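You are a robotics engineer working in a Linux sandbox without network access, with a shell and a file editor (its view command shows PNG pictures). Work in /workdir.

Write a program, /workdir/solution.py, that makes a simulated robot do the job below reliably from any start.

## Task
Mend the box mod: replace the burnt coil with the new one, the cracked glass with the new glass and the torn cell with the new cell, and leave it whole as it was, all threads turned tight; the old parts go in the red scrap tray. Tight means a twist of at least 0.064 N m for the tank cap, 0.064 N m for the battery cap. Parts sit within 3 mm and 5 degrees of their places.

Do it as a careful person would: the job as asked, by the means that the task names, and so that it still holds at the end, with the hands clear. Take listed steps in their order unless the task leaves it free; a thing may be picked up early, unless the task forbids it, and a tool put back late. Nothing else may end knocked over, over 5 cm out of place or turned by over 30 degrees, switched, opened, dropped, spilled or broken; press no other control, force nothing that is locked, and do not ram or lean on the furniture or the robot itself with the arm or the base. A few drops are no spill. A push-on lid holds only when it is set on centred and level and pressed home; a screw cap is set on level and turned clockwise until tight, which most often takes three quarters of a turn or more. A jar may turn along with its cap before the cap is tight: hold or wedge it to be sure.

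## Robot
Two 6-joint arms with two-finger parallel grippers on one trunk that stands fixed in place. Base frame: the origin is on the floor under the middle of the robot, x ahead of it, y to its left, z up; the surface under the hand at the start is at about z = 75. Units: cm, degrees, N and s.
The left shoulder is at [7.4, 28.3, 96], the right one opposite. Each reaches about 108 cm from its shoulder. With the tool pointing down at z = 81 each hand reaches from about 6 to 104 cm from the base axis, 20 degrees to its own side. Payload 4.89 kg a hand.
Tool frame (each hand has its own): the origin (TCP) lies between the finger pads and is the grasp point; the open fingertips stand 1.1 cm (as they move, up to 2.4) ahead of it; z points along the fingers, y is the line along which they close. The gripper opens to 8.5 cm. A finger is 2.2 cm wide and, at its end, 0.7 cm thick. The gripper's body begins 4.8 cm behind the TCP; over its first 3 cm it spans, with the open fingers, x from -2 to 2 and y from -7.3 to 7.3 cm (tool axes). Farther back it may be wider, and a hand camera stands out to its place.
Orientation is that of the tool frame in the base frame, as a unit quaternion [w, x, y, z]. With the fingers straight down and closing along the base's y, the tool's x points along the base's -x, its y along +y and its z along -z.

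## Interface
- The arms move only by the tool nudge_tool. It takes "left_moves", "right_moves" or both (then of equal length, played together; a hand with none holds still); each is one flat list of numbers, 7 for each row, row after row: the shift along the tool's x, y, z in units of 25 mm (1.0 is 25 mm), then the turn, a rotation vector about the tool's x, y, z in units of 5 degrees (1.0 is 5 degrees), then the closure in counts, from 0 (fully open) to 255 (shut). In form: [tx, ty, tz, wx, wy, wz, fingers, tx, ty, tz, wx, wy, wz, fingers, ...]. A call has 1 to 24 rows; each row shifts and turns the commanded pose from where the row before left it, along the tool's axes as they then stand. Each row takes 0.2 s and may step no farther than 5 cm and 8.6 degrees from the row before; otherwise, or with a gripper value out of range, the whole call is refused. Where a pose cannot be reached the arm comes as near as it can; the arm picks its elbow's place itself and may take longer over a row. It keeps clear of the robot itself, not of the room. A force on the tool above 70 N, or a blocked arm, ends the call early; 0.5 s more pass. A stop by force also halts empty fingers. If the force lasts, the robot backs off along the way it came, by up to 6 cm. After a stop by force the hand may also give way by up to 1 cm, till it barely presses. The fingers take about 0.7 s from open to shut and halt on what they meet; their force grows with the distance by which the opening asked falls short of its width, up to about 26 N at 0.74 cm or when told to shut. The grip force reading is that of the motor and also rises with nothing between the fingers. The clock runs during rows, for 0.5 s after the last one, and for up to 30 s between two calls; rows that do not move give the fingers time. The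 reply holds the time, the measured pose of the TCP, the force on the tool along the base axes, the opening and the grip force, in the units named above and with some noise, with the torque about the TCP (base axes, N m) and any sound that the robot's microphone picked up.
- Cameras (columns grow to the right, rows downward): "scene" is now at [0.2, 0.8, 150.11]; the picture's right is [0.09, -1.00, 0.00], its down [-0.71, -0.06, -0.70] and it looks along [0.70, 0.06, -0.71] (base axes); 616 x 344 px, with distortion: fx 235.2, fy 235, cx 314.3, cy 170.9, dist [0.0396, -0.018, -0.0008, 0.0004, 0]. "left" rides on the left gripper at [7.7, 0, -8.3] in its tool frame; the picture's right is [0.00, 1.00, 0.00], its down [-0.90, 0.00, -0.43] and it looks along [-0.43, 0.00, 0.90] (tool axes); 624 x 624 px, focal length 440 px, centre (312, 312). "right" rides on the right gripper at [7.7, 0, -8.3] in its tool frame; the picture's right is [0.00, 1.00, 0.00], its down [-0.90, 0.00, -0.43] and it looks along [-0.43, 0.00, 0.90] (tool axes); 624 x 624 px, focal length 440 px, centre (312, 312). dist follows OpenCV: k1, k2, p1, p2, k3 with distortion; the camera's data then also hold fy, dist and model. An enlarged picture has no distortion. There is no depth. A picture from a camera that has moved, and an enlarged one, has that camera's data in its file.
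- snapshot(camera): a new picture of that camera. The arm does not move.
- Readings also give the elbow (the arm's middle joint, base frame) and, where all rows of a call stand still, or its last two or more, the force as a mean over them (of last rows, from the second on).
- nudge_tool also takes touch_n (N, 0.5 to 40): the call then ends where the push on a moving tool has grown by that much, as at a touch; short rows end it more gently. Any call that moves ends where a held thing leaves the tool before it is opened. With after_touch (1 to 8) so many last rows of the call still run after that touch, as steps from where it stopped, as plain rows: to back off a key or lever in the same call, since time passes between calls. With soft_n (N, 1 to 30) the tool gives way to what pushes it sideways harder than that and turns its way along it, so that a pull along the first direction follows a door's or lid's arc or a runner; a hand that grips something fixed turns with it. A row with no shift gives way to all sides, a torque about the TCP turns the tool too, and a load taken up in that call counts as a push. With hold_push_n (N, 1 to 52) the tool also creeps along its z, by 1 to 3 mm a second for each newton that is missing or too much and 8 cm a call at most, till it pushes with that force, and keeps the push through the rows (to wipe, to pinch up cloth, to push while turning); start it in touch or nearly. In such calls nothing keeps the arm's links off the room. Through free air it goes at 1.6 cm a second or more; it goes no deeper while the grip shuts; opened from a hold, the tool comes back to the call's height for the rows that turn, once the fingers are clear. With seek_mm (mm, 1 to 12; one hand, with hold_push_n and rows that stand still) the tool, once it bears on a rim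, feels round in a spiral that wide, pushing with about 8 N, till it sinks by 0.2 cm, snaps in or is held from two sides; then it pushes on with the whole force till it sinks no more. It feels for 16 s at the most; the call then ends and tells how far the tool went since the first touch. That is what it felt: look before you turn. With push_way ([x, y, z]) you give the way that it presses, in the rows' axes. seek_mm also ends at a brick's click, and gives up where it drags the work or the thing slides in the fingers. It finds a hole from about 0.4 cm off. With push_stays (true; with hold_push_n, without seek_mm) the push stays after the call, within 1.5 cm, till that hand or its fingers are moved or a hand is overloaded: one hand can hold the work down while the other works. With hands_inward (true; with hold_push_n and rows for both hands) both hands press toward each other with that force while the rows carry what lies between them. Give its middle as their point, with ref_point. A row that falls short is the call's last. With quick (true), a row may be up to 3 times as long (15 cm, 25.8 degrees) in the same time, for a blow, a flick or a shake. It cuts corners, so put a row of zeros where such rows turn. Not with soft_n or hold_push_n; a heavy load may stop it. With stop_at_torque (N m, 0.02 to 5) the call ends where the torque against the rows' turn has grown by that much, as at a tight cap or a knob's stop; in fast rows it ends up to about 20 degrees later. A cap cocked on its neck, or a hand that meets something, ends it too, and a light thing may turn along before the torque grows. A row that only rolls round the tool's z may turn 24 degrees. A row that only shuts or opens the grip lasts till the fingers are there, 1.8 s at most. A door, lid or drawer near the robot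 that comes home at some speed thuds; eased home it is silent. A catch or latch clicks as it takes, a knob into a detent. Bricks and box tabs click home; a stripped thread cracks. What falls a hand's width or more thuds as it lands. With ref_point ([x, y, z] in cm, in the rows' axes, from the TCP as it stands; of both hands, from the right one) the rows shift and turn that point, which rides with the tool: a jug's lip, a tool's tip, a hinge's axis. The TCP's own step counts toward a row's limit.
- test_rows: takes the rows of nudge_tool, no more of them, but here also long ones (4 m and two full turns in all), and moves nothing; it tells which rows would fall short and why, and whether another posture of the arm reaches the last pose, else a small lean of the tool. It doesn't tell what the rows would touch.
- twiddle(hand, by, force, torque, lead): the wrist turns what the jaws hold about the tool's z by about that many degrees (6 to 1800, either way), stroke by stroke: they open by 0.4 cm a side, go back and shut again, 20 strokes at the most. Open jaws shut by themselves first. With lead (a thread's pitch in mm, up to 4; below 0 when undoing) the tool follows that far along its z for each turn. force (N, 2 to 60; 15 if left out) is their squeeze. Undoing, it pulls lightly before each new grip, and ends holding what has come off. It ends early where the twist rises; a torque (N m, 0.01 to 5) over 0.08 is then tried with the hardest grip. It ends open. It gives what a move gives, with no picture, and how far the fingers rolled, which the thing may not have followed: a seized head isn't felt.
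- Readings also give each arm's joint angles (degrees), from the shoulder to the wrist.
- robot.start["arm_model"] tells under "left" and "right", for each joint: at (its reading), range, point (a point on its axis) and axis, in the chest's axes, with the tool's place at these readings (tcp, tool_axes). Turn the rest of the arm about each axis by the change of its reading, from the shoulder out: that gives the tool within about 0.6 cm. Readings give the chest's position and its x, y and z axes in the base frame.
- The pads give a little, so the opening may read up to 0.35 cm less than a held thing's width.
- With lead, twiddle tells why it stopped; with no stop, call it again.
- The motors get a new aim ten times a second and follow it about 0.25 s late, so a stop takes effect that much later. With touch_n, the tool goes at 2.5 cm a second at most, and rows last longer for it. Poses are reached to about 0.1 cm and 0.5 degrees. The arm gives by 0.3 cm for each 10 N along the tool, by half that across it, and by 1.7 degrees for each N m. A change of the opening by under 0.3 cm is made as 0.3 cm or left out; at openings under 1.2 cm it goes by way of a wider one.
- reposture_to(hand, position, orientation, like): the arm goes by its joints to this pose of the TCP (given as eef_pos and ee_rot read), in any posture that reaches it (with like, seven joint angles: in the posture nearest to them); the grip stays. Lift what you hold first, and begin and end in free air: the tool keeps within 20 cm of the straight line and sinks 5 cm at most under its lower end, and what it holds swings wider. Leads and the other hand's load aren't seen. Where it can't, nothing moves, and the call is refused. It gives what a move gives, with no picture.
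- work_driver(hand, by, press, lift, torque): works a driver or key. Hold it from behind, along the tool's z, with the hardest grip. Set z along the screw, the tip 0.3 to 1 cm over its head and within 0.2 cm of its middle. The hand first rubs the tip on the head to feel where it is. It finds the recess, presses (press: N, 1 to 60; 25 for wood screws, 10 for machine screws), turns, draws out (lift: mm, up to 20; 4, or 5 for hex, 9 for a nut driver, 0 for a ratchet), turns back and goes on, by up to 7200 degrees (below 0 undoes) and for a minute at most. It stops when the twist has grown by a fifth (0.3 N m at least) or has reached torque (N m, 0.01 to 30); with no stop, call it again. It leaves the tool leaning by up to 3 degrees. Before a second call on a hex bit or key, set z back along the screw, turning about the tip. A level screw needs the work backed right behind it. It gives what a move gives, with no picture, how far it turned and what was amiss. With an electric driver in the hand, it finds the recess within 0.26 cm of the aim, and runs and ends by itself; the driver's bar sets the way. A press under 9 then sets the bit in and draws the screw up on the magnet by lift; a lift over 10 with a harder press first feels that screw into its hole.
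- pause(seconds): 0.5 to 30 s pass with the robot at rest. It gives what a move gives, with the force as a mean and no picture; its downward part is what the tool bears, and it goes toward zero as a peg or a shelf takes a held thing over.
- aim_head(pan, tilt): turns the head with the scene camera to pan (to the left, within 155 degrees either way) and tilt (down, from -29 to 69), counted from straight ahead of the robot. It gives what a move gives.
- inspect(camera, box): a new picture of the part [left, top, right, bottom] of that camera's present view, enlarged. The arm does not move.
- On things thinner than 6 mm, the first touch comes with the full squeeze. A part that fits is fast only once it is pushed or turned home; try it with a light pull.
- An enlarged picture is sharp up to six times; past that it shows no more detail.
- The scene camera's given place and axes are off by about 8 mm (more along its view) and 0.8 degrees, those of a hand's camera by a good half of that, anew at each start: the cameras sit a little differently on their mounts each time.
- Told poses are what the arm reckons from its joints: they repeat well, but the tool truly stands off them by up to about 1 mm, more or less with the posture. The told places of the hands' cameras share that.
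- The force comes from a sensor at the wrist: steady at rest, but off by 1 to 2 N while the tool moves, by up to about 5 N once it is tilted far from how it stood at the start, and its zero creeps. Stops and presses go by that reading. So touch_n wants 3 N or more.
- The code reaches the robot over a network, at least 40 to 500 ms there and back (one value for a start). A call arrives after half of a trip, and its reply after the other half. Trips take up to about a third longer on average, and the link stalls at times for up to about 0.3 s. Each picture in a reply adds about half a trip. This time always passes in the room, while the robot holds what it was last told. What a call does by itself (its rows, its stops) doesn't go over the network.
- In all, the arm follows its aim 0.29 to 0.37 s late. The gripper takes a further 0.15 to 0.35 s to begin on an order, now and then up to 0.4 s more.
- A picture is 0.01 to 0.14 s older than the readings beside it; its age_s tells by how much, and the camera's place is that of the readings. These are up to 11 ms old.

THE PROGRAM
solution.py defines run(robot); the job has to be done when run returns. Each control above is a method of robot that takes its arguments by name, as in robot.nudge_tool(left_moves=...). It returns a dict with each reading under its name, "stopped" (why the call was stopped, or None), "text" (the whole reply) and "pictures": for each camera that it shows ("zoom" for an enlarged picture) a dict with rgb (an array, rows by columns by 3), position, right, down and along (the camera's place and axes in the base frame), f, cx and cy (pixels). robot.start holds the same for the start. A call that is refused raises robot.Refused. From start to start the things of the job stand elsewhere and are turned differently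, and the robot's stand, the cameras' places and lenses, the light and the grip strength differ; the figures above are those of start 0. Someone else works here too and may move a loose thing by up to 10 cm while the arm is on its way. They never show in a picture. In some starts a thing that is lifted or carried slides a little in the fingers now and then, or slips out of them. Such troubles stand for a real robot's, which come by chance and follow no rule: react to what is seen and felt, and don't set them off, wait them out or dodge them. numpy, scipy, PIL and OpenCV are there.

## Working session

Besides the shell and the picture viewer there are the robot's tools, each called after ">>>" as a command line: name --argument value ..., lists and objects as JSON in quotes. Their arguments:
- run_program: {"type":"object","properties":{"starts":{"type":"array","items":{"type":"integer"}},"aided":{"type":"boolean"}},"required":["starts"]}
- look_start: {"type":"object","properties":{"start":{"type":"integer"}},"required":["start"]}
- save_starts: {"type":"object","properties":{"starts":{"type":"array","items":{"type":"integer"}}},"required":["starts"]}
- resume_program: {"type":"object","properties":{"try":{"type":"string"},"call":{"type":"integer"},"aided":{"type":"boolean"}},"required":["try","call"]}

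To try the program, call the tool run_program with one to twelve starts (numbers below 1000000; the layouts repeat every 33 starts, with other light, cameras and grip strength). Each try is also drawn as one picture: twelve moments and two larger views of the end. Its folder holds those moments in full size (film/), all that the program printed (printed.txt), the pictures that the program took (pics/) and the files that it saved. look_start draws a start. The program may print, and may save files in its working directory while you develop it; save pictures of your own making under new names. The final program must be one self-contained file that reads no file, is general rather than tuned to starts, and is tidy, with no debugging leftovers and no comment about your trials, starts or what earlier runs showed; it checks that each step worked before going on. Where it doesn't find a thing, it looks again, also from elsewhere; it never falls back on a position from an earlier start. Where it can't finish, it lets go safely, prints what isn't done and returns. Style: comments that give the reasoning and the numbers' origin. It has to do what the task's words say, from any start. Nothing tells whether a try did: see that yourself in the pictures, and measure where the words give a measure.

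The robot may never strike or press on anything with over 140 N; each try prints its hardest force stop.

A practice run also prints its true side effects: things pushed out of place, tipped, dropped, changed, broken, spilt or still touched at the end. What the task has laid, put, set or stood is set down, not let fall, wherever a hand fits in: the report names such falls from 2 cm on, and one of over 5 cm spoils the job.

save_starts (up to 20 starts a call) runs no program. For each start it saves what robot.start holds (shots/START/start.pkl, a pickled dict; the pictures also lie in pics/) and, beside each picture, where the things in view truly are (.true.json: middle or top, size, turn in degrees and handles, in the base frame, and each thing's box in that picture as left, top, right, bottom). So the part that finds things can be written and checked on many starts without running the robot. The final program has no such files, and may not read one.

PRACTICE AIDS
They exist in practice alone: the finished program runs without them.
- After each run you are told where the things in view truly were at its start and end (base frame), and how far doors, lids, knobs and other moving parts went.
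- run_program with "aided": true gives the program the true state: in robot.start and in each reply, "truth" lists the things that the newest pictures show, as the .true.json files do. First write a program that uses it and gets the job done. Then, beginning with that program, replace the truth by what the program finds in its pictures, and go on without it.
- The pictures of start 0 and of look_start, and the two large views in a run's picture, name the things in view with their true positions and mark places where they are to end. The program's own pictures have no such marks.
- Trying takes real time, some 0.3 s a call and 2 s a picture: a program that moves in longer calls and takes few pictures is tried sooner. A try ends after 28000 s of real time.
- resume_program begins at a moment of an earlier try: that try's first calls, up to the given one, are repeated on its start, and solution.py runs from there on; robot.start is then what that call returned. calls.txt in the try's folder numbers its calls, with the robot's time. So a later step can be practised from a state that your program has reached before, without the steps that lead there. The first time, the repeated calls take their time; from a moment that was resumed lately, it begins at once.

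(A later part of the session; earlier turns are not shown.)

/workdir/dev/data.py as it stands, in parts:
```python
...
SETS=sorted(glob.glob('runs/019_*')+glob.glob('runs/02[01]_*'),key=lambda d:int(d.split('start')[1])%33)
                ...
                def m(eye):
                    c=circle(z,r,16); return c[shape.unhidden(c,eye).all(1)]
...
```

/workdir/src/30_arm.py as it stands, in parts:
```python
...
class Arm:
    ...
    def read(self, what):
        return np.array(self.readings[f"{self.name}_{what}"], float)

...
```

```bash
cd /workdir && cat src/30_arm.py
```

```text
# ---------------------------------------------------------------- the arms

OPEN = 8.5
PAD = 1.1           # half the width of a finger
# The hand camera as told: at [7.7, 0, -8.3], tipped by 25.5 degrees toward the fingers.
TOLD_MOUNT = Pose((7.68, 0, -8.31), turn(Y, -25.5) @ turn(Z, 90))
TRAVEL = 19.0       # height of the TCP over the table at which the fingertips clear the mod (14.9)


def tip_ahead(opening):
    """How far the fingertips stand ahead of the TCP; they swing on links of 5.7 cm."""
    return np.sqrt(5.7 ** 2 - (opening / 2 - 0.61) ** 2) - 3.28


def gripper(pose, opening, whole=True):
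    """The gripper as blocks: pads, the fingers' backs and links, then body, camera and wrist."""
    tip, gap, blocks = tip_ahead(opening), opening / 2, []
    for side in (-1, 1):
        blocks += [Box(pose, (-PAD, side * gap, tip - 3.75), (PAD, side * (gap + 0.7), tip)),
                   Box(pose, (-0.75, side * gap, tip - 3.75), (0.75, side * (gap + 1.4), tip - 0.6)),
                   Box(pose, (-1.4, side * gap, tip - 6), (1.4, side * (gap + 2.4), tip - 3.75))]
    if whole:
        blocks += [Box(pose, (-2, -7.3, -10), (2, 7.3, -4.8)),
                   Box(pose, (2, -3, -12), (8.5, 3, -7.6)),
                   Drum(pose, -28, -8, 4.5)]
    return blocks


def open_pads(eye):
    """Edges of the wide open pads: 0.66 thick, with a dark lining of 0.155 and corners of radius 0.5."""
    gap, tip, root, corner = 4.255, 1.105, -2.4, 0.5
    hub = np.array([PAD - corner, 0, tip - corner])
    way = (hub - eye) * [1, 0, 1]
    crest = hub + corner * turn(Y, np.degrees(np.arccos(-corner / np.linalg.norm(way)))) @ unit(way)
    one = np.concatenate([line((PAD, gap + 0.657, root), (PAD, gap + 0.657, hub[2]), 8),
                          line((PAD, gap + 0.155, root), (PAD, gap + 0.155, hub[2]), 6),
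                          line((-PAD, gap, root), (-PAD, gap, hub[2] - 0.1), 8),
                          line((-0.5, gap, tip), (0.5, gap, tip), 4),
                          line(crest + (gap + 0.15) * Y, crest + (gap + 0.55) * Y, 2)])
    return np.concatenate([one, one * [1, -1, 1]])


class Arm:
    def __init__(self, robot, name, readings):
        self.robot, self.name, self.readings = robot, name, readings
        self.side = 1 if name == "left" else -1
        self.shoulder = np.array([6.0, 42.0 * self.side, 96.0])     # on the first joint's axis
        self.mount = TOLD_MOUNT
        self.asked = OPEN
        self.heard = ""

    # Readings: both arms share the newest reply.

    def read(self, what):
        return np.array(self.readings[f"{self.name}_{what}"], float)

    @property
    def pose(self):
        return Pose(self.read("eef_pos"), Rotation.from_quat(np.roll(self.read("ee_rot"), -1)).as_matrix())

    @property
    def opening(self):
        return float(self.read("grip_width"))

    def note(self, reply):
        self.readings.update(reply)
        self.heard += "".join(row for row in reply["text"].splitlines() if row.startswith("heard"))
        return reply

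    def rest(self, seconds=0.5):
        self.note(self.robot.pause(seconds=seconds))

    # Reach, with the lengths of robot.start["arm_model"]: the wrist's centre is 24.2 behind the
    # TCP, 13.4 beside the arm's plane and 10 past the end of two links of 42.5 and 39.2.

    def posture(self, pose):
        """Distance from the shoulder to the forearm's end, and the last joint's angle."""
        wrist = pose.p - 24.2 * pose.z - self.shoulder
        across = heading(bearing(wrist) + 90 + self.side * np.degrees(np.arcsin(min(1, 13.4 / flat(wrist)))))
        ahead = unit(np.cross(pose.z, across))
        stretch = np.linalg.norm(wrist - 10 * ahead + 13.4 * self.side * across)
        return stretch, bearing([-pose.x @ ahead, pose.x @ np.cross(ahead, pose.z)])

    def reaches(self, pose):
        stretch, roll = self.posture(pose)
        return 25 < stretch < 80.9 and abs(roll) < 168

    def drawn_in(self, pose):
        """The pose, drawn level toward the shoulder until the arm reaches it."""
        inward = unit((self.shoulder - pose.p) * [1, 1, 0])
        while self.posture(pose)[0] > 80.7 and flat(self.shoulder - pose.p) > 40:
            pose = pose.shifted(0.3 * inward)
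        return pose

    # Moves.

    def path(self, start, goal, step=4.0):
        """Poses along a straight line; the roll goes the way round that the last joint allows."""
        tilt = swing(start.z, goal.z)
        twist = bearing((turn(tilt, 1) @ start.R).T @ goal.x)
        twist += 360 * round((self.posture(goal)[1] - self.posture(start)[1] - twist) / 360)
        count = int(max(np.linalg.norm(goal.p - start.p) / step, np.hypot(np.linalg.norm(tilt), twist) / 8)) + 1
        return [Pose(start.p + t * (goal.p - start.p), turn(tilt, t) @ start.R @ turn(Z, twist * t))
                for t in np.arange(1, count + 1) / count]

    def rows(self, rows, **stops):
        """Plays rows of shift (cm) and turn (degrees) in the tool's axes; tells whether they were cut short."""
        closure = float(np.clip(255 * (1 - self.asked / OPEN), 0, 255))
        rows = [[*np.divide(row[:3], 2.5), *np.divide(row[3:], 5), closure] for row in rows]
        for first in range(0, len(rows), 24):
            moves = [float(value) for row in rows[first:first + 24] for value in row]
            if self.note(self.robot.nudge_tool(**{self.name + "_moves": moves}, **stops))["stopped"]:
                return True
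        return False

    def follow(self, poses, **stops):
        steps = [a.inverse() @ b for a, b in zip([self.pose] + poses, poses)]
        return self.rows([[*s.p, *Rotation.from_matrix(s.R).as_rotvec(degrees=True)] for s in steps], **stops)

    def move(self, *goals, step=4.0, **stops):
        poses = [self.pose]
        for goal in goals:
            poses += self.path(poses[-1], goal, step)
        return self.follow(poses[1:], **stops)

    def settle(self, goal, within=0.03):
        """Corrects the pose; the joints ignore very small steps, so each comes with a 2 mm hop."""
        for hop in (0.2, 0, 0.2, 0):
            if flat(self.pose.p - goal.p) < within and angle_between(self.pose.z, goal.z) < 0.4:
                break
            self.move(goal.shifted(hop * Z))

    def fingers(self, opening):
        self.asked = opening
        self.rows([[0] * 6])

    # The hand's camera.

    def picture(self, box):
        return self.robot.inspect(camera=self.name, box=[int(v) for v in box])["pictures"]["zoom"]

    def view(self, point, radius):
        """An enlarged picture of what lies within radius of a point."""
        q = (self.pose @ self.mount).inverse() @ point
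        half = np.clip(440 * radius / q[2], 52, 312)
        centre = np.clip(312 + 440 * q[:2] / q[2], half, 624 - half)
        picture = self.picture(np.r_[centre - half, centre + half])
        # The picture's axes are told with more digits than the tool's quaternion.
        axes = np.array([picture["right"], picture["down"], picture["along"]]).T @ TOLD_MOUNT.R.T
        tool = Pose(self.pose.p, Rotation.from_matrix(axes).as_matrix())
        view = View(picture, tool @ self.mount, gripper(tool, self.opening, whole=False))
        view.tool = tool
        return view

    def calibrate(self):
        """Finds how the camera really sits (up to 1 cm off the told place) from its view of the open pads."""
        views = [View(self.picture(box), TOLD_MOUNT) for box in ((0, 340, 260, 600), (364, 340, 624, 600))]
        shifts = grid(*[np.arange(-1.4, 1.41, 0.1)] * 3)
        pieces = open_pads(TOLD_MOUNT.p)[::2, ::4]
        score = sum(view.contrast(pieces[half] + shifts[:, None, None], 4).sum(1)
                    for view, half in zip(views, (pieces[:, 0, 1] < 0, pieces[:, 0, 1] > 0)))
        pads, found = fit_edges(views, open_pads, Pose(shifts[np.argmax(score)]), [0.3] * 3 + [1] * 3,
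                                (0.1, 0.08, 0.05, 0.03, 0.02, 0.02))
        self.mount = pads.inverse() @ TOLD_MOUNT
        return found
```

```bash
cd /workdir && cat src/40_things.py; cat dev/rec.py dev/data.py dev/c2.py
```

```text
# ---------------------------------------------------------------- the things and how to find them

def ramp(value, low, high):
    return np.clip((value - low) / (high - low), 0, 1)


def colour_map(view, name, grown=0):
    """How much each pixel has of a colour (0 to 1), spread outward by `grown` pixels.

    Colours are log ratios against green, counted from the bright grey of table and mat,
    which takes out shade and the camera's colour cast."""
    if "tints" not in view.cache:
        logs = np.log(view.blurred(1.2) + 10)
        tints = np.dstack([logs[..., 0] - logs[..., 1], logs[..., 2] - logs[..., 1], logs[..., 1]])
        grey = tints[np.abs(tints[..., :2]).max(-1) < 0.35]
        if len(grey) > 500:
            tints -= np.median(grey[grey[:, 2] >= np.percentile(grey[:, 2], 60)], 0)
        view.cache["tints"] = np.moveaxis(tints, -1, 0)
    if name not in view.cache:
        red, blue, light = view.cache["tints"]
        view.cache[name] = np.float32({
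            "red": lambda: ramp(np.minimum(red, red + 1.5 * blue), 0.15, 0.55),
            "orange": lambda: ramp(np.minimum(1.5 * red, -blue), 0.08, 0.35),
            "green": lambda: ramp(np.minimum(-red, -blue), 0.1, 0.4),
            "teal": lambda: ramp(-red - 1.2 * np.abs(blue), 0.15, 0.5),
            "blue": lambda: ramp(np.minimum(blue, -3 * red), 0.25, 0.45),
            "black": lambda: ramp(-light, 0.9, 1.6) * ramp(np.maximum(np.abs(red), np.abs(blue)), 0.5, 0.3),
            "pale blue": lambda: (ramp(-red, 0.02, 0.14) * ramp(blue, -0.02, 0.04) * ramp(blue, 0.55, 0.35)
                                  * ramp(light, -1.1, -0.7)),
        }[name]())
    if (name, grown) not in view.cache:
        view.cache[name, grown] = cv2.dilate(view.cache[name], np.ones((2 * grown + 1,) * 2))
    return view.cache[name, grown]


class Shape:
    """A turned part.  Its profile runs from bottom to top as (z, radius), z counted from its middle;
    a colour after a corner is that of the band from there to the next corner."""

    def __init__(self, profile, hollow=False):
        self.profile, self.hollow = profile, hollow
        self.bands = [(a[0], a[1], b[0], b[1], a[2] if len(a) > 2 else None) for a, b in zip(profile, profile[1:])]
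        self.half = max(corner[0] for corner in profile)
        self.radius = max(corner[1] for corner in profile)
        self.colour = next((band[4] for band in self.bands if band[4]), None)

    def solids(self, pose):
        rising = [band for band in self.bands if band[2] > band[0]]
        runs = [(radius, list(run)) for radius, run in itertools.groupby(rising, lambda band: min(band[1], band[3]))]
        return [Drum(pose, run[0][0], run[-1][2], radius) for radius, run in runs]

    def unhidden(self, points, eye):
        return ~hidden(points, eye, [] if self.hollow else self.solids(Pose()))

    def edges(self, eye):
        pieces = [circle(z, r, int(6 + 10 * r)) for z, r, *_ in self.profile if r > 0]
        for z0, r0, z1, r1, _ in self.bands:
            if z1 - z0 > 0.45 and flat(eye) > 2 * r0:
                for side in (-1, 1):
                    out = heading(bearing(eye) + side * np.degrees(np.arccos(r0 / flat(eye))))
                    pieces.append(line(r0 * out + z0 * Z, r1 * out + z1 * Z, int((z1 - z0) / 0.4) + 1))
        pieces = np.concatenate(pieces)
        return pieces[self.unhidden(pieces, eye).all(1)]

    def paint(self, eye):
        """Spots on the bands of the main colour that face an eye."""
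        spots = []
        for z0, r0, z1, r1, colour in self.bands:
            if colour == self.colour:
                count = int(np.hypot(z1 - z0, r1 - r0) / 0.5) + 1
                for t in (np.arange(count) + 0.5) / count:
                    ring = circle(z0 + t * (z1 - z0), r0 + t * (r1 - r0), 4).reshape(-1, 3)
                    normal = unit((z1 - z0) * unit(ring * [1, 1, 0]) + (r0 - r1) * Z)
                    spots.append(ring[(normal * unit(eye - ring)).sum(1) > 0.2])
        spots = np.concatenate(spots)
        return spots[self.unhidden(spots, eye)]


def coil_shape(body, ring):
    return Shape([(-1.3, 0), (-1.3, 0.5), (-1.2, 0.6, body), (-1.0, 0.6, ring), (-0.87, 0.6, body),
                  (0.95, 0.6, ring), (1.08, 0.6, body), (1.2, 0.6), (1.3, 0.5), (1.3, 0.3), (1.3, 0)])


def glass_shape(tint):
    return Shape([(-1.4, 1.05, tint), (-1.4, 1.25, tint), (1.4, 1.25, tint), (1.4, 1.05)], hollow=True)


def cell_shape(sleeve):
    return Shape([(-3.25, 0), (-3.25, 0.9, sleeve), (2.02, 0.9), (3.15, 0.9), (3.15, 0.34), (3.25, 0.34), (3.25, 0)])


TANK_CAP = Shape([(-1.9, 0), (-1.9, 0.7), (-1.1, 0.7), (-1.1, 1.0), (-0.7, 1.0), (-0.7, 1.25), (0.6, 1.25),
                  (0.6, 0.8, "black"), (0.8, 0.62, "black"), (1.9, 0.62, "black"), (1.9, 0.35, "black"), (1.9, 0)])
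BATTERY_CAP = Shape([(-1.15, 0, "black"), (-1.15, 1.35, "black"), (1.15, 1.35, "black"), (1.15, 0)])


def likeness(views, shape, pose, blur, shifts=np.zeros((1, 3)), turns=np.eye(3)[None]):
    """How well the pictures show the shape, by edges and by colour (each 0 to 1), at each
    of many small changes of a pose; blur is in cm."""
    edges, paint = [], []
    for view in views:
        def placed(points):
            return np.einsum("nij,mj->nmi", turns @ pose.R, points.reshape(-1, 3)) + (pose.p + shifts)[:, None]
        pieces = view.visible(shape.edges, pose)[:, ::2]
        spots = view.visible(lambda eye: shape.paint(eye)[:, None], pose)
        if len(pieces):
            points = placed(pieces)
            edges.append(view.contrast(points.reshape(len(points), *pieces.shape), blur * view.scale(pose.p)))
        if len(spots):
            colour = colour_map(view, shape.colour, int(0.8 * blur * view.scale(pose.p)))
            paint.append(view.sample(colour, view.project(placed(spots)))[..., 0])
    return tuple(np.hstack(found).mean(1) if found else np.zeros(len(shifts)) for found in (edges, paint))


def polish(views, shape, pose, spread, tilt):
    """Improves a pose by ever narrower scatters of trials; returns its score and the pose."""
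    scatter = np.random.default_rng(1)
    for size in (1, 0.7, 0.5, 0.3, 0.2):
        steps = scatter.normal(size=(200, 5)) * size * np.r_[np.ones(3) * spread, tilt, tilt]
        turns = Rotation.from_rotvec(steps[:, 3:] @ pose.R.T[:2], degrees=True).as_matrix()
        score = sum(likeness(views, shape, pose, 0.02 + 0.05 * size, steps[:, :3], turns))
        step = steps[np.argsort(score)[-6:]].mean(0)
        pose = Pose(pose.p + step[:3], turn(step[3:] @ pose.R.T[:2], 1) @ pose.R)
    return score.max(), pose


def search(views, shape, around, spread, levels):
    """The best pose for a shape that stands or lies on one of the levels, near a point."""
    rests = [(np.eye(3), shape.half), (turn(X, 180), shape.half)]
    rests += [(turn(Z, yaw) @ turn(Y, 90), shape.radius) for yaw in range(0, 360, 15)]
    steps = np.arange(-spread, spread + 0.01, 0.2)
    shifts, trials = grid(steps, steps, [0]), []
    for level, (R, height) in itertools.product(levels, rests):
        pose = Pose((around[0], around[1], level + height), R)
        score = sum(likeness(views, shape, pose, 0.09, shifts))
        trials.append((score.max(), pose.shifted(shifts[np.argmax(score)])))
    trials.sort(key=lambda trial: -trial[0])
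    pose = max((polish(views, shape, pose, 0.13, 5) for _, pose in trials[:4]), key=lambda trial: trial[0])[1]
    ways_up = [fit_edges(views, shape.edges, way, (0.1, 0.1, 0.1, 4, 4, 0), (0.08, 0.05, 0.04, 0.03), way.R)
               for way in (pose, pose @ Pose(R=turn(X, 180)))]
    return max(ways_up, key=lambda fit: fit[1] + likeness(views, shape, fit[0], 0.02)[1][0])


def ports_show(views, pose, height=0.43, size=0.22):
    """How clearly a coil's round ports show on its upper half: they mark the end that belongs up.

    Glints run the whole length of the metal, so only a port's two ends along the axis count."""
    across = np.linspace(-0.1, 0.1, PIECE)
    arc = np.sqrt(size ** 2 - across ** 2)
    heights = height + np.array([arc + 0.035, arc - 0.035, 0.035 - arc, -0.035 - arc])
    port = np.stack(np.broadcast_arrays(np.sqrt(0.6 ** 2 - across ** 2), across, heights), -1)
    total = 0
    for view in views:
        facing = bearing(pose.inverse() @ view.camera.p)
        trials = np.array([port @ turn(Z, facing + a).T + z * Z
                           for a, z in grid(np.arange(-55, 56, 5), np.arange(-0.06, 0.07, 0.02))])
        light = view.sample(view.blurred(0.9), view.project(pose @ trials)).mean(-1)
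        steps = np.hstack([light[:, 1] - light[:, 0], light[:, 2] - light[:, 3]])
        total += max(np.percentile(steps, 25, axis=1).max(), np.percentile(-steps, 25, axis=1).max())
    return total / len(views)


# ---- dev recorder
import pickle as _pickle, time as _time, traceback as _tb
class Rec:
    def __init__(s,robot):
        s._r=robot; s.start=robot.start; s.Refused=robot.Refused; s.n=0; s.truth={}; s.views=[]; s.npic=0; s._t(robot.start); s.t=0
    def _t(s,r):
        T=r.get('truth')
        if T:
            for t in (T['things'] if isinstance(T,dict) else T):
                if 'centre' in t: s.truth[t['name']]=t
    def __getattr__(s,name):
        def f(**k):
            r=getattr(s._r,name)(**k); s.n+=1; s._t(r); s.t=r.get('time_s',s.t)
            if name in('inspect','snapshot'): s.npic+=1
            return r
        return f
_view=Arm.view
def _rec_view(self,point,radius):
    v=_view(self,point,radius); R=self.robot
    R.views.append(dict(i=R.npic-1,n=R.n,hand=self.name,f=v.f,cx=v.centre[0],cy=v.centre[1],cam=(v.camera.p,v.camera.R),tool=(v.tool.p,v.tool.R),w=self.opening,point=np.array(point),radius=radius,tag=getattr(R,'_tag','') if '_tag' in R.__dict__ else '',truth={k:(t['centre'],t.get('yaw'),t.get('tilt')) for k,t in R.truth.items()}))
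    v.index=len(R.views)-1
    return v
Arm.view=_rec_view
import glob,pickle,time,sys,os
from PIL import Image
exec(''.join(open(f).read() for f in sorted(glob.glob('src/[1234]*.py'))))
np.set_printoptions(precision=2,suppress=True,linewidth=200)
def load(d,tag=None):
    fs=[f for f in sorted(glob.glob(d+'/pics/*.png'),key=lambda f:int(os.path.basename(f).split('_')[0])) if '/000_' not in f]; out=[]
    for j,m in enumerate(pickle.load(open(d+'/views.pkl','rb'))):
        if tag is not None and not (tag(m,j) if callable(tag) else m['tag']==tag): continue
        tool=Pose(*m['tool'])
        v=View(dict(rgb=np.array(Image.open(fs[m['i']]).convert('RGB')),f=m['f'],cx=m['cx'],cy=m['cy']),Pose(*m['cam']),gripper(tool,m['w'],False))
        v.tool=tool; v.m=m; v.file=fs[m['i']]; v.j=j; out.append(v)
    return out
SETS=sorted(glob.glob('runs/019_*')+glob.glob('runs/02[01]_*'),key=lambda d:int(d.split('start')[1])%33)
def sheet(ims,cols,size,out='/tmp/m.png',labels=None):
    rows=(len(ims)+cols-1)//cols; M=np.zeros((rows*size,cols*size,3),np.uint8)
    for i,im in enumerate(ims):
        im=np.clip(im,0,255).astype(np.uint8)
        if im.ndim==2: im=np.dstack([im]*3)
        t=cv2.resize(im,(size,size),interpolation=cv2.INTER_AREA)
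        if labels: cv2.putText(t,str(labels[i]),(2,12),0,.42,(255,255,0),1)
        M[i//cols*size:(i//cols+1)*size,i%cols*size:(i%cols+1)*size]=t
    Image.fromarray(M).save(out)
def overlay(v,model,pose,col=(255,0,255),im=None,r=1):
    im=np.clip(v.rgb,0,255).astype(np.uint8).copy() if im is None else im
    p=v.visible(model,pose)
    if len(p):
        for u in v.project(pose@p).reshape(-1,2): cv2.circle(im,(int(round(u[0]*8)),int(round(u[1]*8))),8*r,col,-1,cv2.LINE_AA,3)
    return im
def crop(v,im,P,rad):
    u=v.project(np.array(P,float)); h=int(rad*v.scale(np.array(P,float))); return cv2.getRectSubPix(im,(2*h,2*h),(float(u[0]),float(u[1])))
def dims(cases,shape,span=.06):
    """cases: [(views,pose)] -> suggested corrections of each corner"""
    for z,r,*_ in shape.profile:
        if r<=0: continue
        A=[];g=[];w=[]
        for vs,pose in cases:
            for v in vs:
                def m(eye):
                    c=circle(z,r,16); return c[shape.unhidden(c,eye).all(1)]
                p=v.visible(m,pose)
                if not len(p): continue
                sc=v.scale(pose.p); u=v.project(pose@p); gap,wt=v.nearest_edges(pose@p,max(2,round(span*sc)))
                J=[((v.project(pose@(p+.01*d))-u)*v.normals(u)).sum(-1).mean(-1)/(.01*sc) for d in(Z,unit(p*[1,1,0]))]
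                A.append(np.array(J).T); g.append(gap/sc); w.append(wt)
        if not A: print('  ',z,r,'unseen'); continue
        A,g,w=np.vstack(A),np.hstack(g),np.hstack(w); x=np.zeros(2)
        for s in(.04,.03,.02,.015,.01,.01,.01):
            t=w/(s*s+(g-A@x)**2)**2*s*s; x=np.linalg.solve((A.T*t)@A+np.eye(2)*400,A.T@(t*g))
        print('   (%.2f,%.2f) -> (%.3f,%.3f) n %d share %.2f'%(z,r,z+x[0],r+x[1],len(g),np.mean(w*(abs(g-A@x)<.015))))
def run(robot):
    robot=Rec(robot); rd=dict(robot.start); arms=[Arm(robot,h,rd) for h in('left','right')]
    table=75.0
    def park(a): a.move(Pose(a.pose.p*[1,1,0]+Z*max(a.pose.p[2],96),a.pose.R),Pose((50,45*a.side,103),downward(0)))
    for a in arms: park(a)
    robot.snapshot(camera='scene'); robot.inspect(camera='scene',box=[208,90,408,240])
    T=robot.truth; tank=np.array(T['tank cap']['centre']); mod=tank-[0,1.9,0]; mod[2]=table
    for a in arms:
        a.move(Pose((mod[0]-20,35*a.side,94),downward(90*a.side))); print(a.calibrate()); park(a)
    solids=[Box(Pose(mod),(-4.5,-6.5,0),(4.5,6.5,3.7)),Box(Pose(mod),(-1.5,-3.4,0),(1.5,3.4,10.6)),Drum(Pose(mod+1.9*Y),0,14.9,1.25)]
    cur=[None]
    def look(point,radius,tag,other=None):
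        best=None
        probes=point+np.r_[circle(0,radius*.7,1)[0],[[0,0,0]]]
        for a in arms:
            for yaw in range(-150,151,15):
                p=point-3.3*heading(yaw); p[2]=table+max(TRAVEL,2.1*radius)
                pose=a.drawn_in(Pose(p,downward(yaw)))
                if not a.reaches(pose): continue
                cam=pose@a.mount; q=cam.inverse()@probes
                seen=(np.abs(q[:,:2]/q[:,2:])<.68).all(1)&~hidden(probes,cam.p,gripper(pose,OPEN,False)+(solids if tag!='mod' else []))
                cost=30*(1-seen.mean())+abs(yaw)/60+flat(pose.p-p)/3+2*(a is not cur[0])+np.linalg.norm(a.pose.x-pose.x)
                if other is not None: cost+=max(0,30-angle_between(cam.p-point,other.camera.p-point))
                if best is None or cost<best[0]: best=cost,a,pose
        _,a,pose=best
        if cur[0] not in(None,a): park(cur[0])
        cur[0]=a; a.move(pose); robot._tag=tag
        return a.view(point,radius)
    for d in((0,19),(10,30),(12,8),(-8,30),(0,-20)):
        look(mod+[d[0],d[1],.5],12,'wide')
    v=look(mod+10*Z,6.5,'mod'); look(mod+10*Z,6.5,'mod',v)
    for n,r in(('new coil',3),('new glass',3.5),('new cell',5)):
        if n in T:
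            P=np.array(T[n]['centre']); v=look(P,r,n); look(P,r,n,v)
    _pickle.dump(robot.views,open('views.pkl','wb'))
```

```bash
cd /workdir; cat last.sh; cat dev/base.py; cat dev/e6.py dev/e7.py dev/e8.py; ls runs; cat dev/t_search.py dev/t_dims.py
```

```text
#!/bin/bash
# show last run's log and a montage
d=$(ls -d runs/* | tail -1); echo $d; cat $d/printed.txt | grep -v -E '^ +(service)' | sed -e 's/stopped in row \([0-9]*\) ([a-z]* hand): the force on the tool changed.*/TOUCH row \1/' | cut -c1-${W:-260}
python3 mont.py /tmp/m.png ${C:-4} ${S:-420} $(ls $d/pics/*.png | grep -v /000_)
import numpy as np
from scipy.spatial.transform import Rotation as Rot
D=np.diag([-1.,1,-1])
Ry=lambda a:Rot.from_euler('y',a,degrees=True).as_matrix()
Rz=lambda a:Rot.from_euler('z',a,degrees=True).as_matrix()
Rx=lambda a:Rot.from_euler('x',a,degrees=True).as_matrix()
def cnt(w): return float(np.clip(255*(1-w/8.5),0,255))
class B:
    watch=()
    def __init__(s,robot):
        s.rb=robot; s.r=robot.start; s.g={h:cnt(s.r[h+'_grip_width']) if s.r[h+'_grasp_force']<5 else 255 for h in('left','right')}
    def pose(s,h):
        q=s.r[h+'_ee_rot']; return np.array(s.r[h+'_eef_pos'],float), Rot.from_quat([q[1],q[2],q[3],q[0]]).as_matrix()
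    def show(s,h,tag=''):
        r=s.r
        extra=[l for l in r['text'].split('\n') if not l.startswith(('stopped','time_s','left_','right_','chest','head pan','left joints','right joints','truth'))]
        p,R=s.pose(h)
        print(tag,h[0],'t',r['time_s'],r[h+'_eef_pos'],'rv',np.round(Rot.from_matrix(R@D.T).as_rotvec(degrees=True),1),'F',r[h+'_contact_force'],'T',r[h+'_ft_torque'],'w',r[h+'_grip_width'],'gf',r[h+'_grasp_force'],(r['stopped'] or '')[:90],extra)
    def rows(s,h,rows,tag='',**k):
        s.r=s.rb.nudge_tool(**{h+'_moves':[float(x) for x in rows]},**k); s.show(h,tag); return s.r
    def go(s,h,p,R=None,step=4.5,tag='go',**k):
        p0,R0=s.pose(h); R1=R0 if R is None else R; p1=np.array(p,float)
        rv=Rot.from_matrix(R0.T@R1).as_rotvec()
        n=int(max(1,np.ceil(np.linalg.norm(p1-p0)/step),np.ceil(np.degrees(np.linalg.norm(rv))/8)))
        out=[];R=R0
        for i in range(n):
            out+=list(R.T@(p1-p0)/n/2.5)+list(np.degrees(rv)/n/5)+[s.g[h]]
            R=R@Rot.from_rotvec(rv/n).as_matrix()
        for i in range(0,n,24):
            s.rows(h,out[7*i:7*i+168],tag,**k)
            if s.r['stopped']: break
    def fine(s,h,p,R=None):
        s.go(h,p,R); s.go(h,p,R,tag='fine')
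    def rel(s,h,d,**k): s.go(h,s.pose(h)[0]+d,**k)
    def grip(s,h,g):
        s.g[h]=g; s.rows(h,[0]*6+[g],'grip'); s.rows(h,([0]*6+[g])*2,'grip')
    def call(s,name,h=None,**k):
        s.r=getattr(s.rb,name)(**({'hand':h} if h and name!='pause' else {}),**k); s.show(h or 'left',name); return s.r
    def snap(s,c):
        r=s.rb.snapshot(camera=c); s.tr(r); return r['pictures'][c]
    def zoom(s,c,box):
        r=s.rb.inspect(camera=c,box=box); return r['pictures']['zoom']
    def zoom_at(s,h,P,half=70):
        p,R=s.pose(h); c=p+R@[7.7,0,-8.3]; v=R.T@(np.array(P)-c)
        z=v@[-.43,0,.9]; u=312+440*v[1]/z; w=312+440*(v@[-.9,0,-.43])/z
        u=np.clip(u,half,624-half); w=np.clip(w,half,624-half)
        return s.zoom(h,[int(u-half),int(w-half),int(u+half),int(w+half)])
    def tr(s,r):
        T=r.get('truth')
        if T:
            for t in (T['things'] if isinstance(T,dict) else T):
                if any(k in t['name'] for k in s.watch) and 'centre' in t:
                    print('      ',t['name'],t['centre'],t.get('size'),t.get('yaw'),t.get('tilt'),t.get('foot_top_z'))
    def exact(s,h,p,Q):
        show=s.show; s.show=lambda *a:None; p=np.array(p,float)
        s.go(h,p,Q)
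        for i in range(4):
            if np.linalg.norm((s.pose(h)[0]-p)[:2])<0.025: break
            s.go(h,p+np.array([0,0,.2])*(i%2==0))
        s.show=show
def run(robot):
    b=B(robot); R='right'; L='left'
    T=np.array([74.8,4.7,0]); Z=np.array([0,0,1.]); C=np.array([74.8,0.9,0]); X=np.array([1.,0,0])
    show=b.show; q=lambda *a:None
    Q=Rz(90)@D
    def exact(p,Q=Q,h=R):
        b.show=q
        b.go(h,p,Q)
        for i in range(4):
            if np.linalg.norm((b.pose(h)[0]-p)[:2])<0.025: break
            b.go(h,p+Z*0.2*(i%2==0))
        b.show=show
    b.show=q
    b.go(R,T+Z*93); b.go(R,[76,-17.1,93]); b.go(R,[76,-17.1,81]); b.go(R,[76,-17.1,78],step=0.15,touch_n=3); b.grip(R,cnt(2.4)); b.go(R,[76,-17.1,93])
    b.go(R,[60,-10,90],Rz(90)@Ry(-50)@D)
    # lean pick, camera on the upper side
    a=np.array([np.cos(np.radians(-19)),np.sin(np.radians(-19)),0]); th=np.radians(50)
    z=-Z*np.cos(th)-a*np.sin(th); x=-a*np.cos(th)+Z*np.sin(th); y=np.cross(z,x); G=np.c_[x,y,z]
    c=np.array([69.0,21.4,75.6]); corner=c+a*0.6-Z*0.48
    p=corner-G@[-1.1,0,2.4]
    b.go(L,[62,22,95],D); b.grip(L,cnt(2.4)); b.go(L,p+Z*6,G); b.show=show
    b.zoom_at(L,c,70)
    b.fine(L,p+Z*1,G); b.go(L,p,G,step=0.15,touch_n=4); b.zoom_at(R,c+Z*4,110)
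    b.grip(L,255); b.zoom_at(L,c,70); b.zoom_at(R,c,50)
    b.rel(L,Z*10)
    W=Rot.from_rotvec(np.cross(a,Z)*np.pi/2).as_matrix(); W=Rz(19)@W
    off=G.T@(c-p); G2=W@G; s=np.array([62,12,76.3])
    b.go(L,s+Z*8-G2@off,G2); b.snap(L)
    b.go(L,s+Z*1-G2@off,G2); b.go(L,s-Z*0.6-G2@off,G2,step=0.12,touch_n=3); b.snap(R); b.zoom_at(R,s,50)
    b.grip(L,cnt(2.6)); b.rel(L,-G2[:,2]*2+Z*3); b.snap(L); b.show=q; b.go(L,[60,25,95]); b.go(L,[60,22,92],Rz(-40)@Ry(-45)@D)
    r=robot.snapshot(camera='left'); T_=r['truth']; T_=T_['things'] if isinstance(T_,dict) else T_
    s=[np.array(t['centre']) for t in T_ if t['name']=='new coil'][0]
    b.go(R,s+Z*8,Q); b.zoom_at(R,s,52); exact(s+Z*2.5); b.grip(R,255); b.show=q
    b.go(R,s+Z*15); b.go(R,T+Z*92); b.zoom_at(R,T+Z*89,80)
    exact(T+Z*88.9+X*0.15)
    b.rows(R,[0,0,0,0,0,0,255]*3,'seek',hold_push_n=8,seek_mm=3)
    b.snap(L)
    for i in range(12):
        b.rows(R,[0,0,0.04,0,0,0,255]+[0,0,0,0,0,0,255]*2,'press')
        if b.r['right_contact_force'][2]>28: break
    b.snap(L)
def run(robot):
    b=B(robot); R='right'; L='left'
    T=np.array([74.8,4.7,0]); Z=np.array([0,0,1.]); C=np.array([74.8,0.9,0]); X=np.array([1.,0,0])
    show=b.show; q=lambda *a:None
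    Q=Rz(90)@D; b.watch=('new coil',)
    b.show=q
    b.grip(R,cnt(2.4)); b.go(R,T+Z*90,Q); b.grip(R,255); b.exact(R,T+Z*89.6,Q)
    b.go(L,[60,22,92],D); b.grip(L,255)
    for a in (0,30,50):
        G=Ry(a)@D; p=np.array([60,22,75])-G@[-1.1*(a>0),0,2.4]
        b.go(L,p+Z*1,G); b.show=show; b.go(L,p-Z*.6,G,step=.1,touch_n=3); print('expected',p); b.show=q; b.rel(L,Z*5)
    b.grip(L,0); b.go(L,[64,20,92],Rz(-50)@Ry(-45)@D)
    b.show=show
    b.go(R,T+Z*88.5,step=0.1,touch_n=4)
    for i in range(14):
        b.rows(R,[0,0,0.05,0,0,0,255]+[0,0,0,0,0,0,255]*2,'press')
        if b.r['right_contact_force'][2]>40 or 'heard' in b.r['text']: break
    b.snap(L); b.show=q
    b.go(R,T+Z*93); b.zoom_at(L,T+Z*85,50)
    # glass: left hand brings it
    b.go(R,[62,-20,95],D)
    b.grip(L,cnt(3.8)); b.go(L,[80,26.9,88],D); b.zoom_at(L,[80,26.9,76.7],52); b.exact(L,[80,26.9,79.2],D); b.grip(L,cnt(2.3)); b.show=q
    b.go(L,[80,26.9,93]); Q=Rz(-90)@D; b.go(L,T+Z*93,Q); b.zoom_at(L,T+Z*90,100); b.go(R,[62,-10,92],Rz(50)@Ry(-45)@D); b.watch=('new glass',)
    for o in (0.3,0.2,0.1,0.05,-0.1,-0.2,0):
        b.exact(L,T+Z*89.2+X*o,Q); b.show=show
        p=b.pose(L)[0]
        b.go(L,[p[0],p[1],88.0],step=0.1,touch_n=4,tag='probe %.2f'%o); b.show=q
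        p=b.pose(L)[0]; b.go(L,[p[0],p[1],89.2],step=1)
    b.exact(L,T+Z*89.2+X*.15,Q); b.show=show
    b.rows(L,[0,0,0,0,0,0,b.g[L]]*3,'seek',hold_push_n=6,seek_mm=3); b.snap(R)
    b.grip(L,cnt(3.6)); b.go(L,T+Z*94); b.zoom_at(L,T+Z*87,60); b.snap(R)
def run(robot):
    b=B(robot); R='right'; L='left'
    T=np.array([74.8,4.7,0]); Z=np.array([0,0,1.]); C=np.array([74.8,0.9,0]); X=np.array([1.,0,0])
    show=b.show; q=lambda *a:None
    Q=Rz(90)@D; b.watch=('tank cap',)
    b.show=q
    b.go(L,[64,22,95],Rz(-50)@Ry(-45)@D);b.grip(L,0); b.go(L,[66,18,90],Rz(-55)@Ry(-45)@D)
    b.grip(R,cnt(3.8)); b.go(R,[62.1,-8,90],Q); b.zoom_at(R,[62.1,-8,77],52); b.exact(R,[62.1,-8,78.7],Q); b.grip(R,255)
    b.go(R,[62.1,-8,93]); Q=Rz(150)@D; b.go(R,T+Z*93,Q); b.zoom_at(R,T+Z*90,110); b.exact(R,T+Z*91.5,Q); b.show=show
    b.go(R,T+Z*89.5,step=0.1,touch_n=3); b.zoom_at(L,T+Z*87,50); b.snap(L)
    tot=0
    for k in range(8):
        for j in range(4 if k<4 else 8):
            d=36 if k<4 else 18
            b.rows(R,[0,0,0.15/2.5*d/360/3,0,0,d/15,255]*3+[0,0,0,0,0,0,255]*2,'turn %d'%(tot+d)); tot+=d
            if b.r['right_ft_torque'][2]>0.08: b.snap(L); b.zoom_at(L,T+Z*87,50); return
        b.snap(L); b.show=q; z=b.pose(R)[0][2]
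        b.grip(R,cnt(3.3)); b.exact(R,T+Z*z,Q); b.grip(R,255); b.show=show
002_start0
003_start0
004_start0
006_start0
007_start0
008_start0
009_start0
010_start0
011_start0
012_start0
013_start0
014_start0
015_start0
016_start0
016_start1
016_start132
016_start3
016_start33
016_start5
016_start66
016_start99
017_start0
018_start1
018_start33
018_start66
018_start99
019_start1
020_start10
020_start2
020_start3
020_start33
020_start4
020_start5
020_start6
020_start7
020_start8
020_start9
021_start11
021_start12
021_start13
021_start14
021_start15
021_start16
021_start17
021_start18
021_start19
exec(open('dev/data.py').read())
n=sys.argv[1]; shape={'new coil':coil_shape(None,'red'),'new glass':glass_shape('pale blue'),'new cell':cell_shape('green')}[n]
ims=[];L=[];out={}
for d in SETS:
    vs=load(d,n); P=vs[0].m['point']; t=time.time()
    pose,found=search(vs,shape,P+[.7,-.9,0],1.6,[75.15,76.7])
    e,p=likeness(vs,shape,pose,.03); x=''
    if n=='new coil':
        a,b=ports_show(vs,pose),ports_show(vs,pose@Pose(R=turn(X,180))); x=f'ports {a:.2f} {b:.2f}'
        if b>a: pose=pose@Pose(R=turn(X,180))
    print(d.split('start')[1].rjust(2),pose.p-P,'el %.1f az %.0f'%(90-angle_between(pose.z,Z),bearing(pose.z)),'found %.2f e %.2f p %.2f t %.1f'%(found,e[0],p[0],time.time()-t),x)
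    ims.append(crop(vs[1],overlay(vs[1],shape.edges,pose),P,shape.half+1)); L.append(d.split('start')[1]); out[d]=(pose.p,pose.R)
pickle.dump(out,open(f'/tmp/{n}.pkl','wb')); sheet(ims,7,260,labels=L,out=f'/tmp/{n[4:]}.png')
exec(open('dev/data.py').read())
for n,shape in {'new coil':coil_shape(None,'red'),'new glass':glass_shape('pale blue'),'new cell':cell_shape('green')}.items():
    P=pickle.load(open(f'/tmp/{n}.pkl','rb')); cases=[]
    for d in SETS:
        vs=load(d,n); pose,f=fit_edges(vs,shape.edges,Pose(*P[d]),(.1,.1,.1,3,3,0),(.05,.04,.03),P[d][1])
        if f>.55 and np.linalg.norm(pose.p-vs[0].m['point'])<.25: cases.append((vs,pose))
    print(n,len(cases)); dims(cases,shape,.09)
```

View /workdir/start0/pics/000_scene.png

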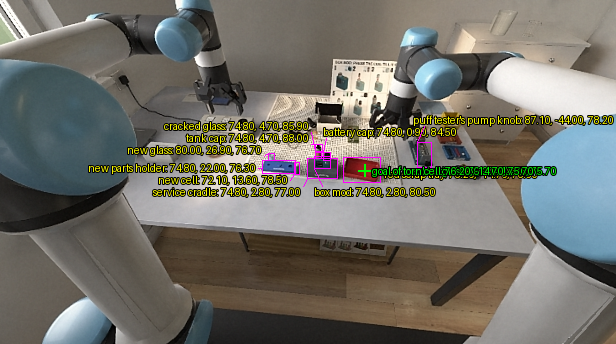

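```bash
cd /workdir && export OMP_NUM_THREADS=1 OPENBLAS_NUM_THREADS=1 && ls runs/020_start2/pics | head -40; cat runs/020_start2/pics/002_*.json; python3 - <<'E'
exec(open('dev/data.py').read())
ims=[]
for d in SETS:
    f=sorted(glob.glob(d+'/pics/002_*.png'))[0]; im=np.array(Image.open(f).convert('RGB')); ims.append(im)
print(im.shape)
M=np.zeros((4*285,5*380,3),np.uint8)
for i,im in enumerate(ims): M[i//5*285:(i//5+1)*285,i%5*380:(i%5+1)*380]=cv2.resize(im,(380,285),interpolation=cv2.INTER_AREA)
Image.fromarray(M).save('/tmp/m.png')
E
```

```text
000_left.json
000_left.png
000_right.json
000_right.png
000_scene.json
000_scene.png
003_scene.json
003_scene.png
004_zoom.json
004_zoom.png
006_zoom.json
006_zoom.png
007_zoom.json
007_zoom.png
011_zoom.json
011_zoom.png
012_zoom.json
012_zoom.png
016_zoom.json
016_zoom.png
018_zoom.json
018_zoom.png
021_zoom.json
021_zoom.png
023_zoom.json
023_zoom.png
027_zoom.json
027_zoom.png
030_zoom.json
030_zoom.png
032_zoom.json
032_zoom.png
035_zoom.json
035_zoom.png
039_zoom.json
039_zoom.png
041_zoom.json
041_zoom.png
044_zoom.json
044_zoom.pngcat: 'runs/020_start2/pics/002_*.json': No such file or directory
Traceback (most recent call last):
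  File "<stdin>", line 4, in <module>
IndexError: list index out of range
```

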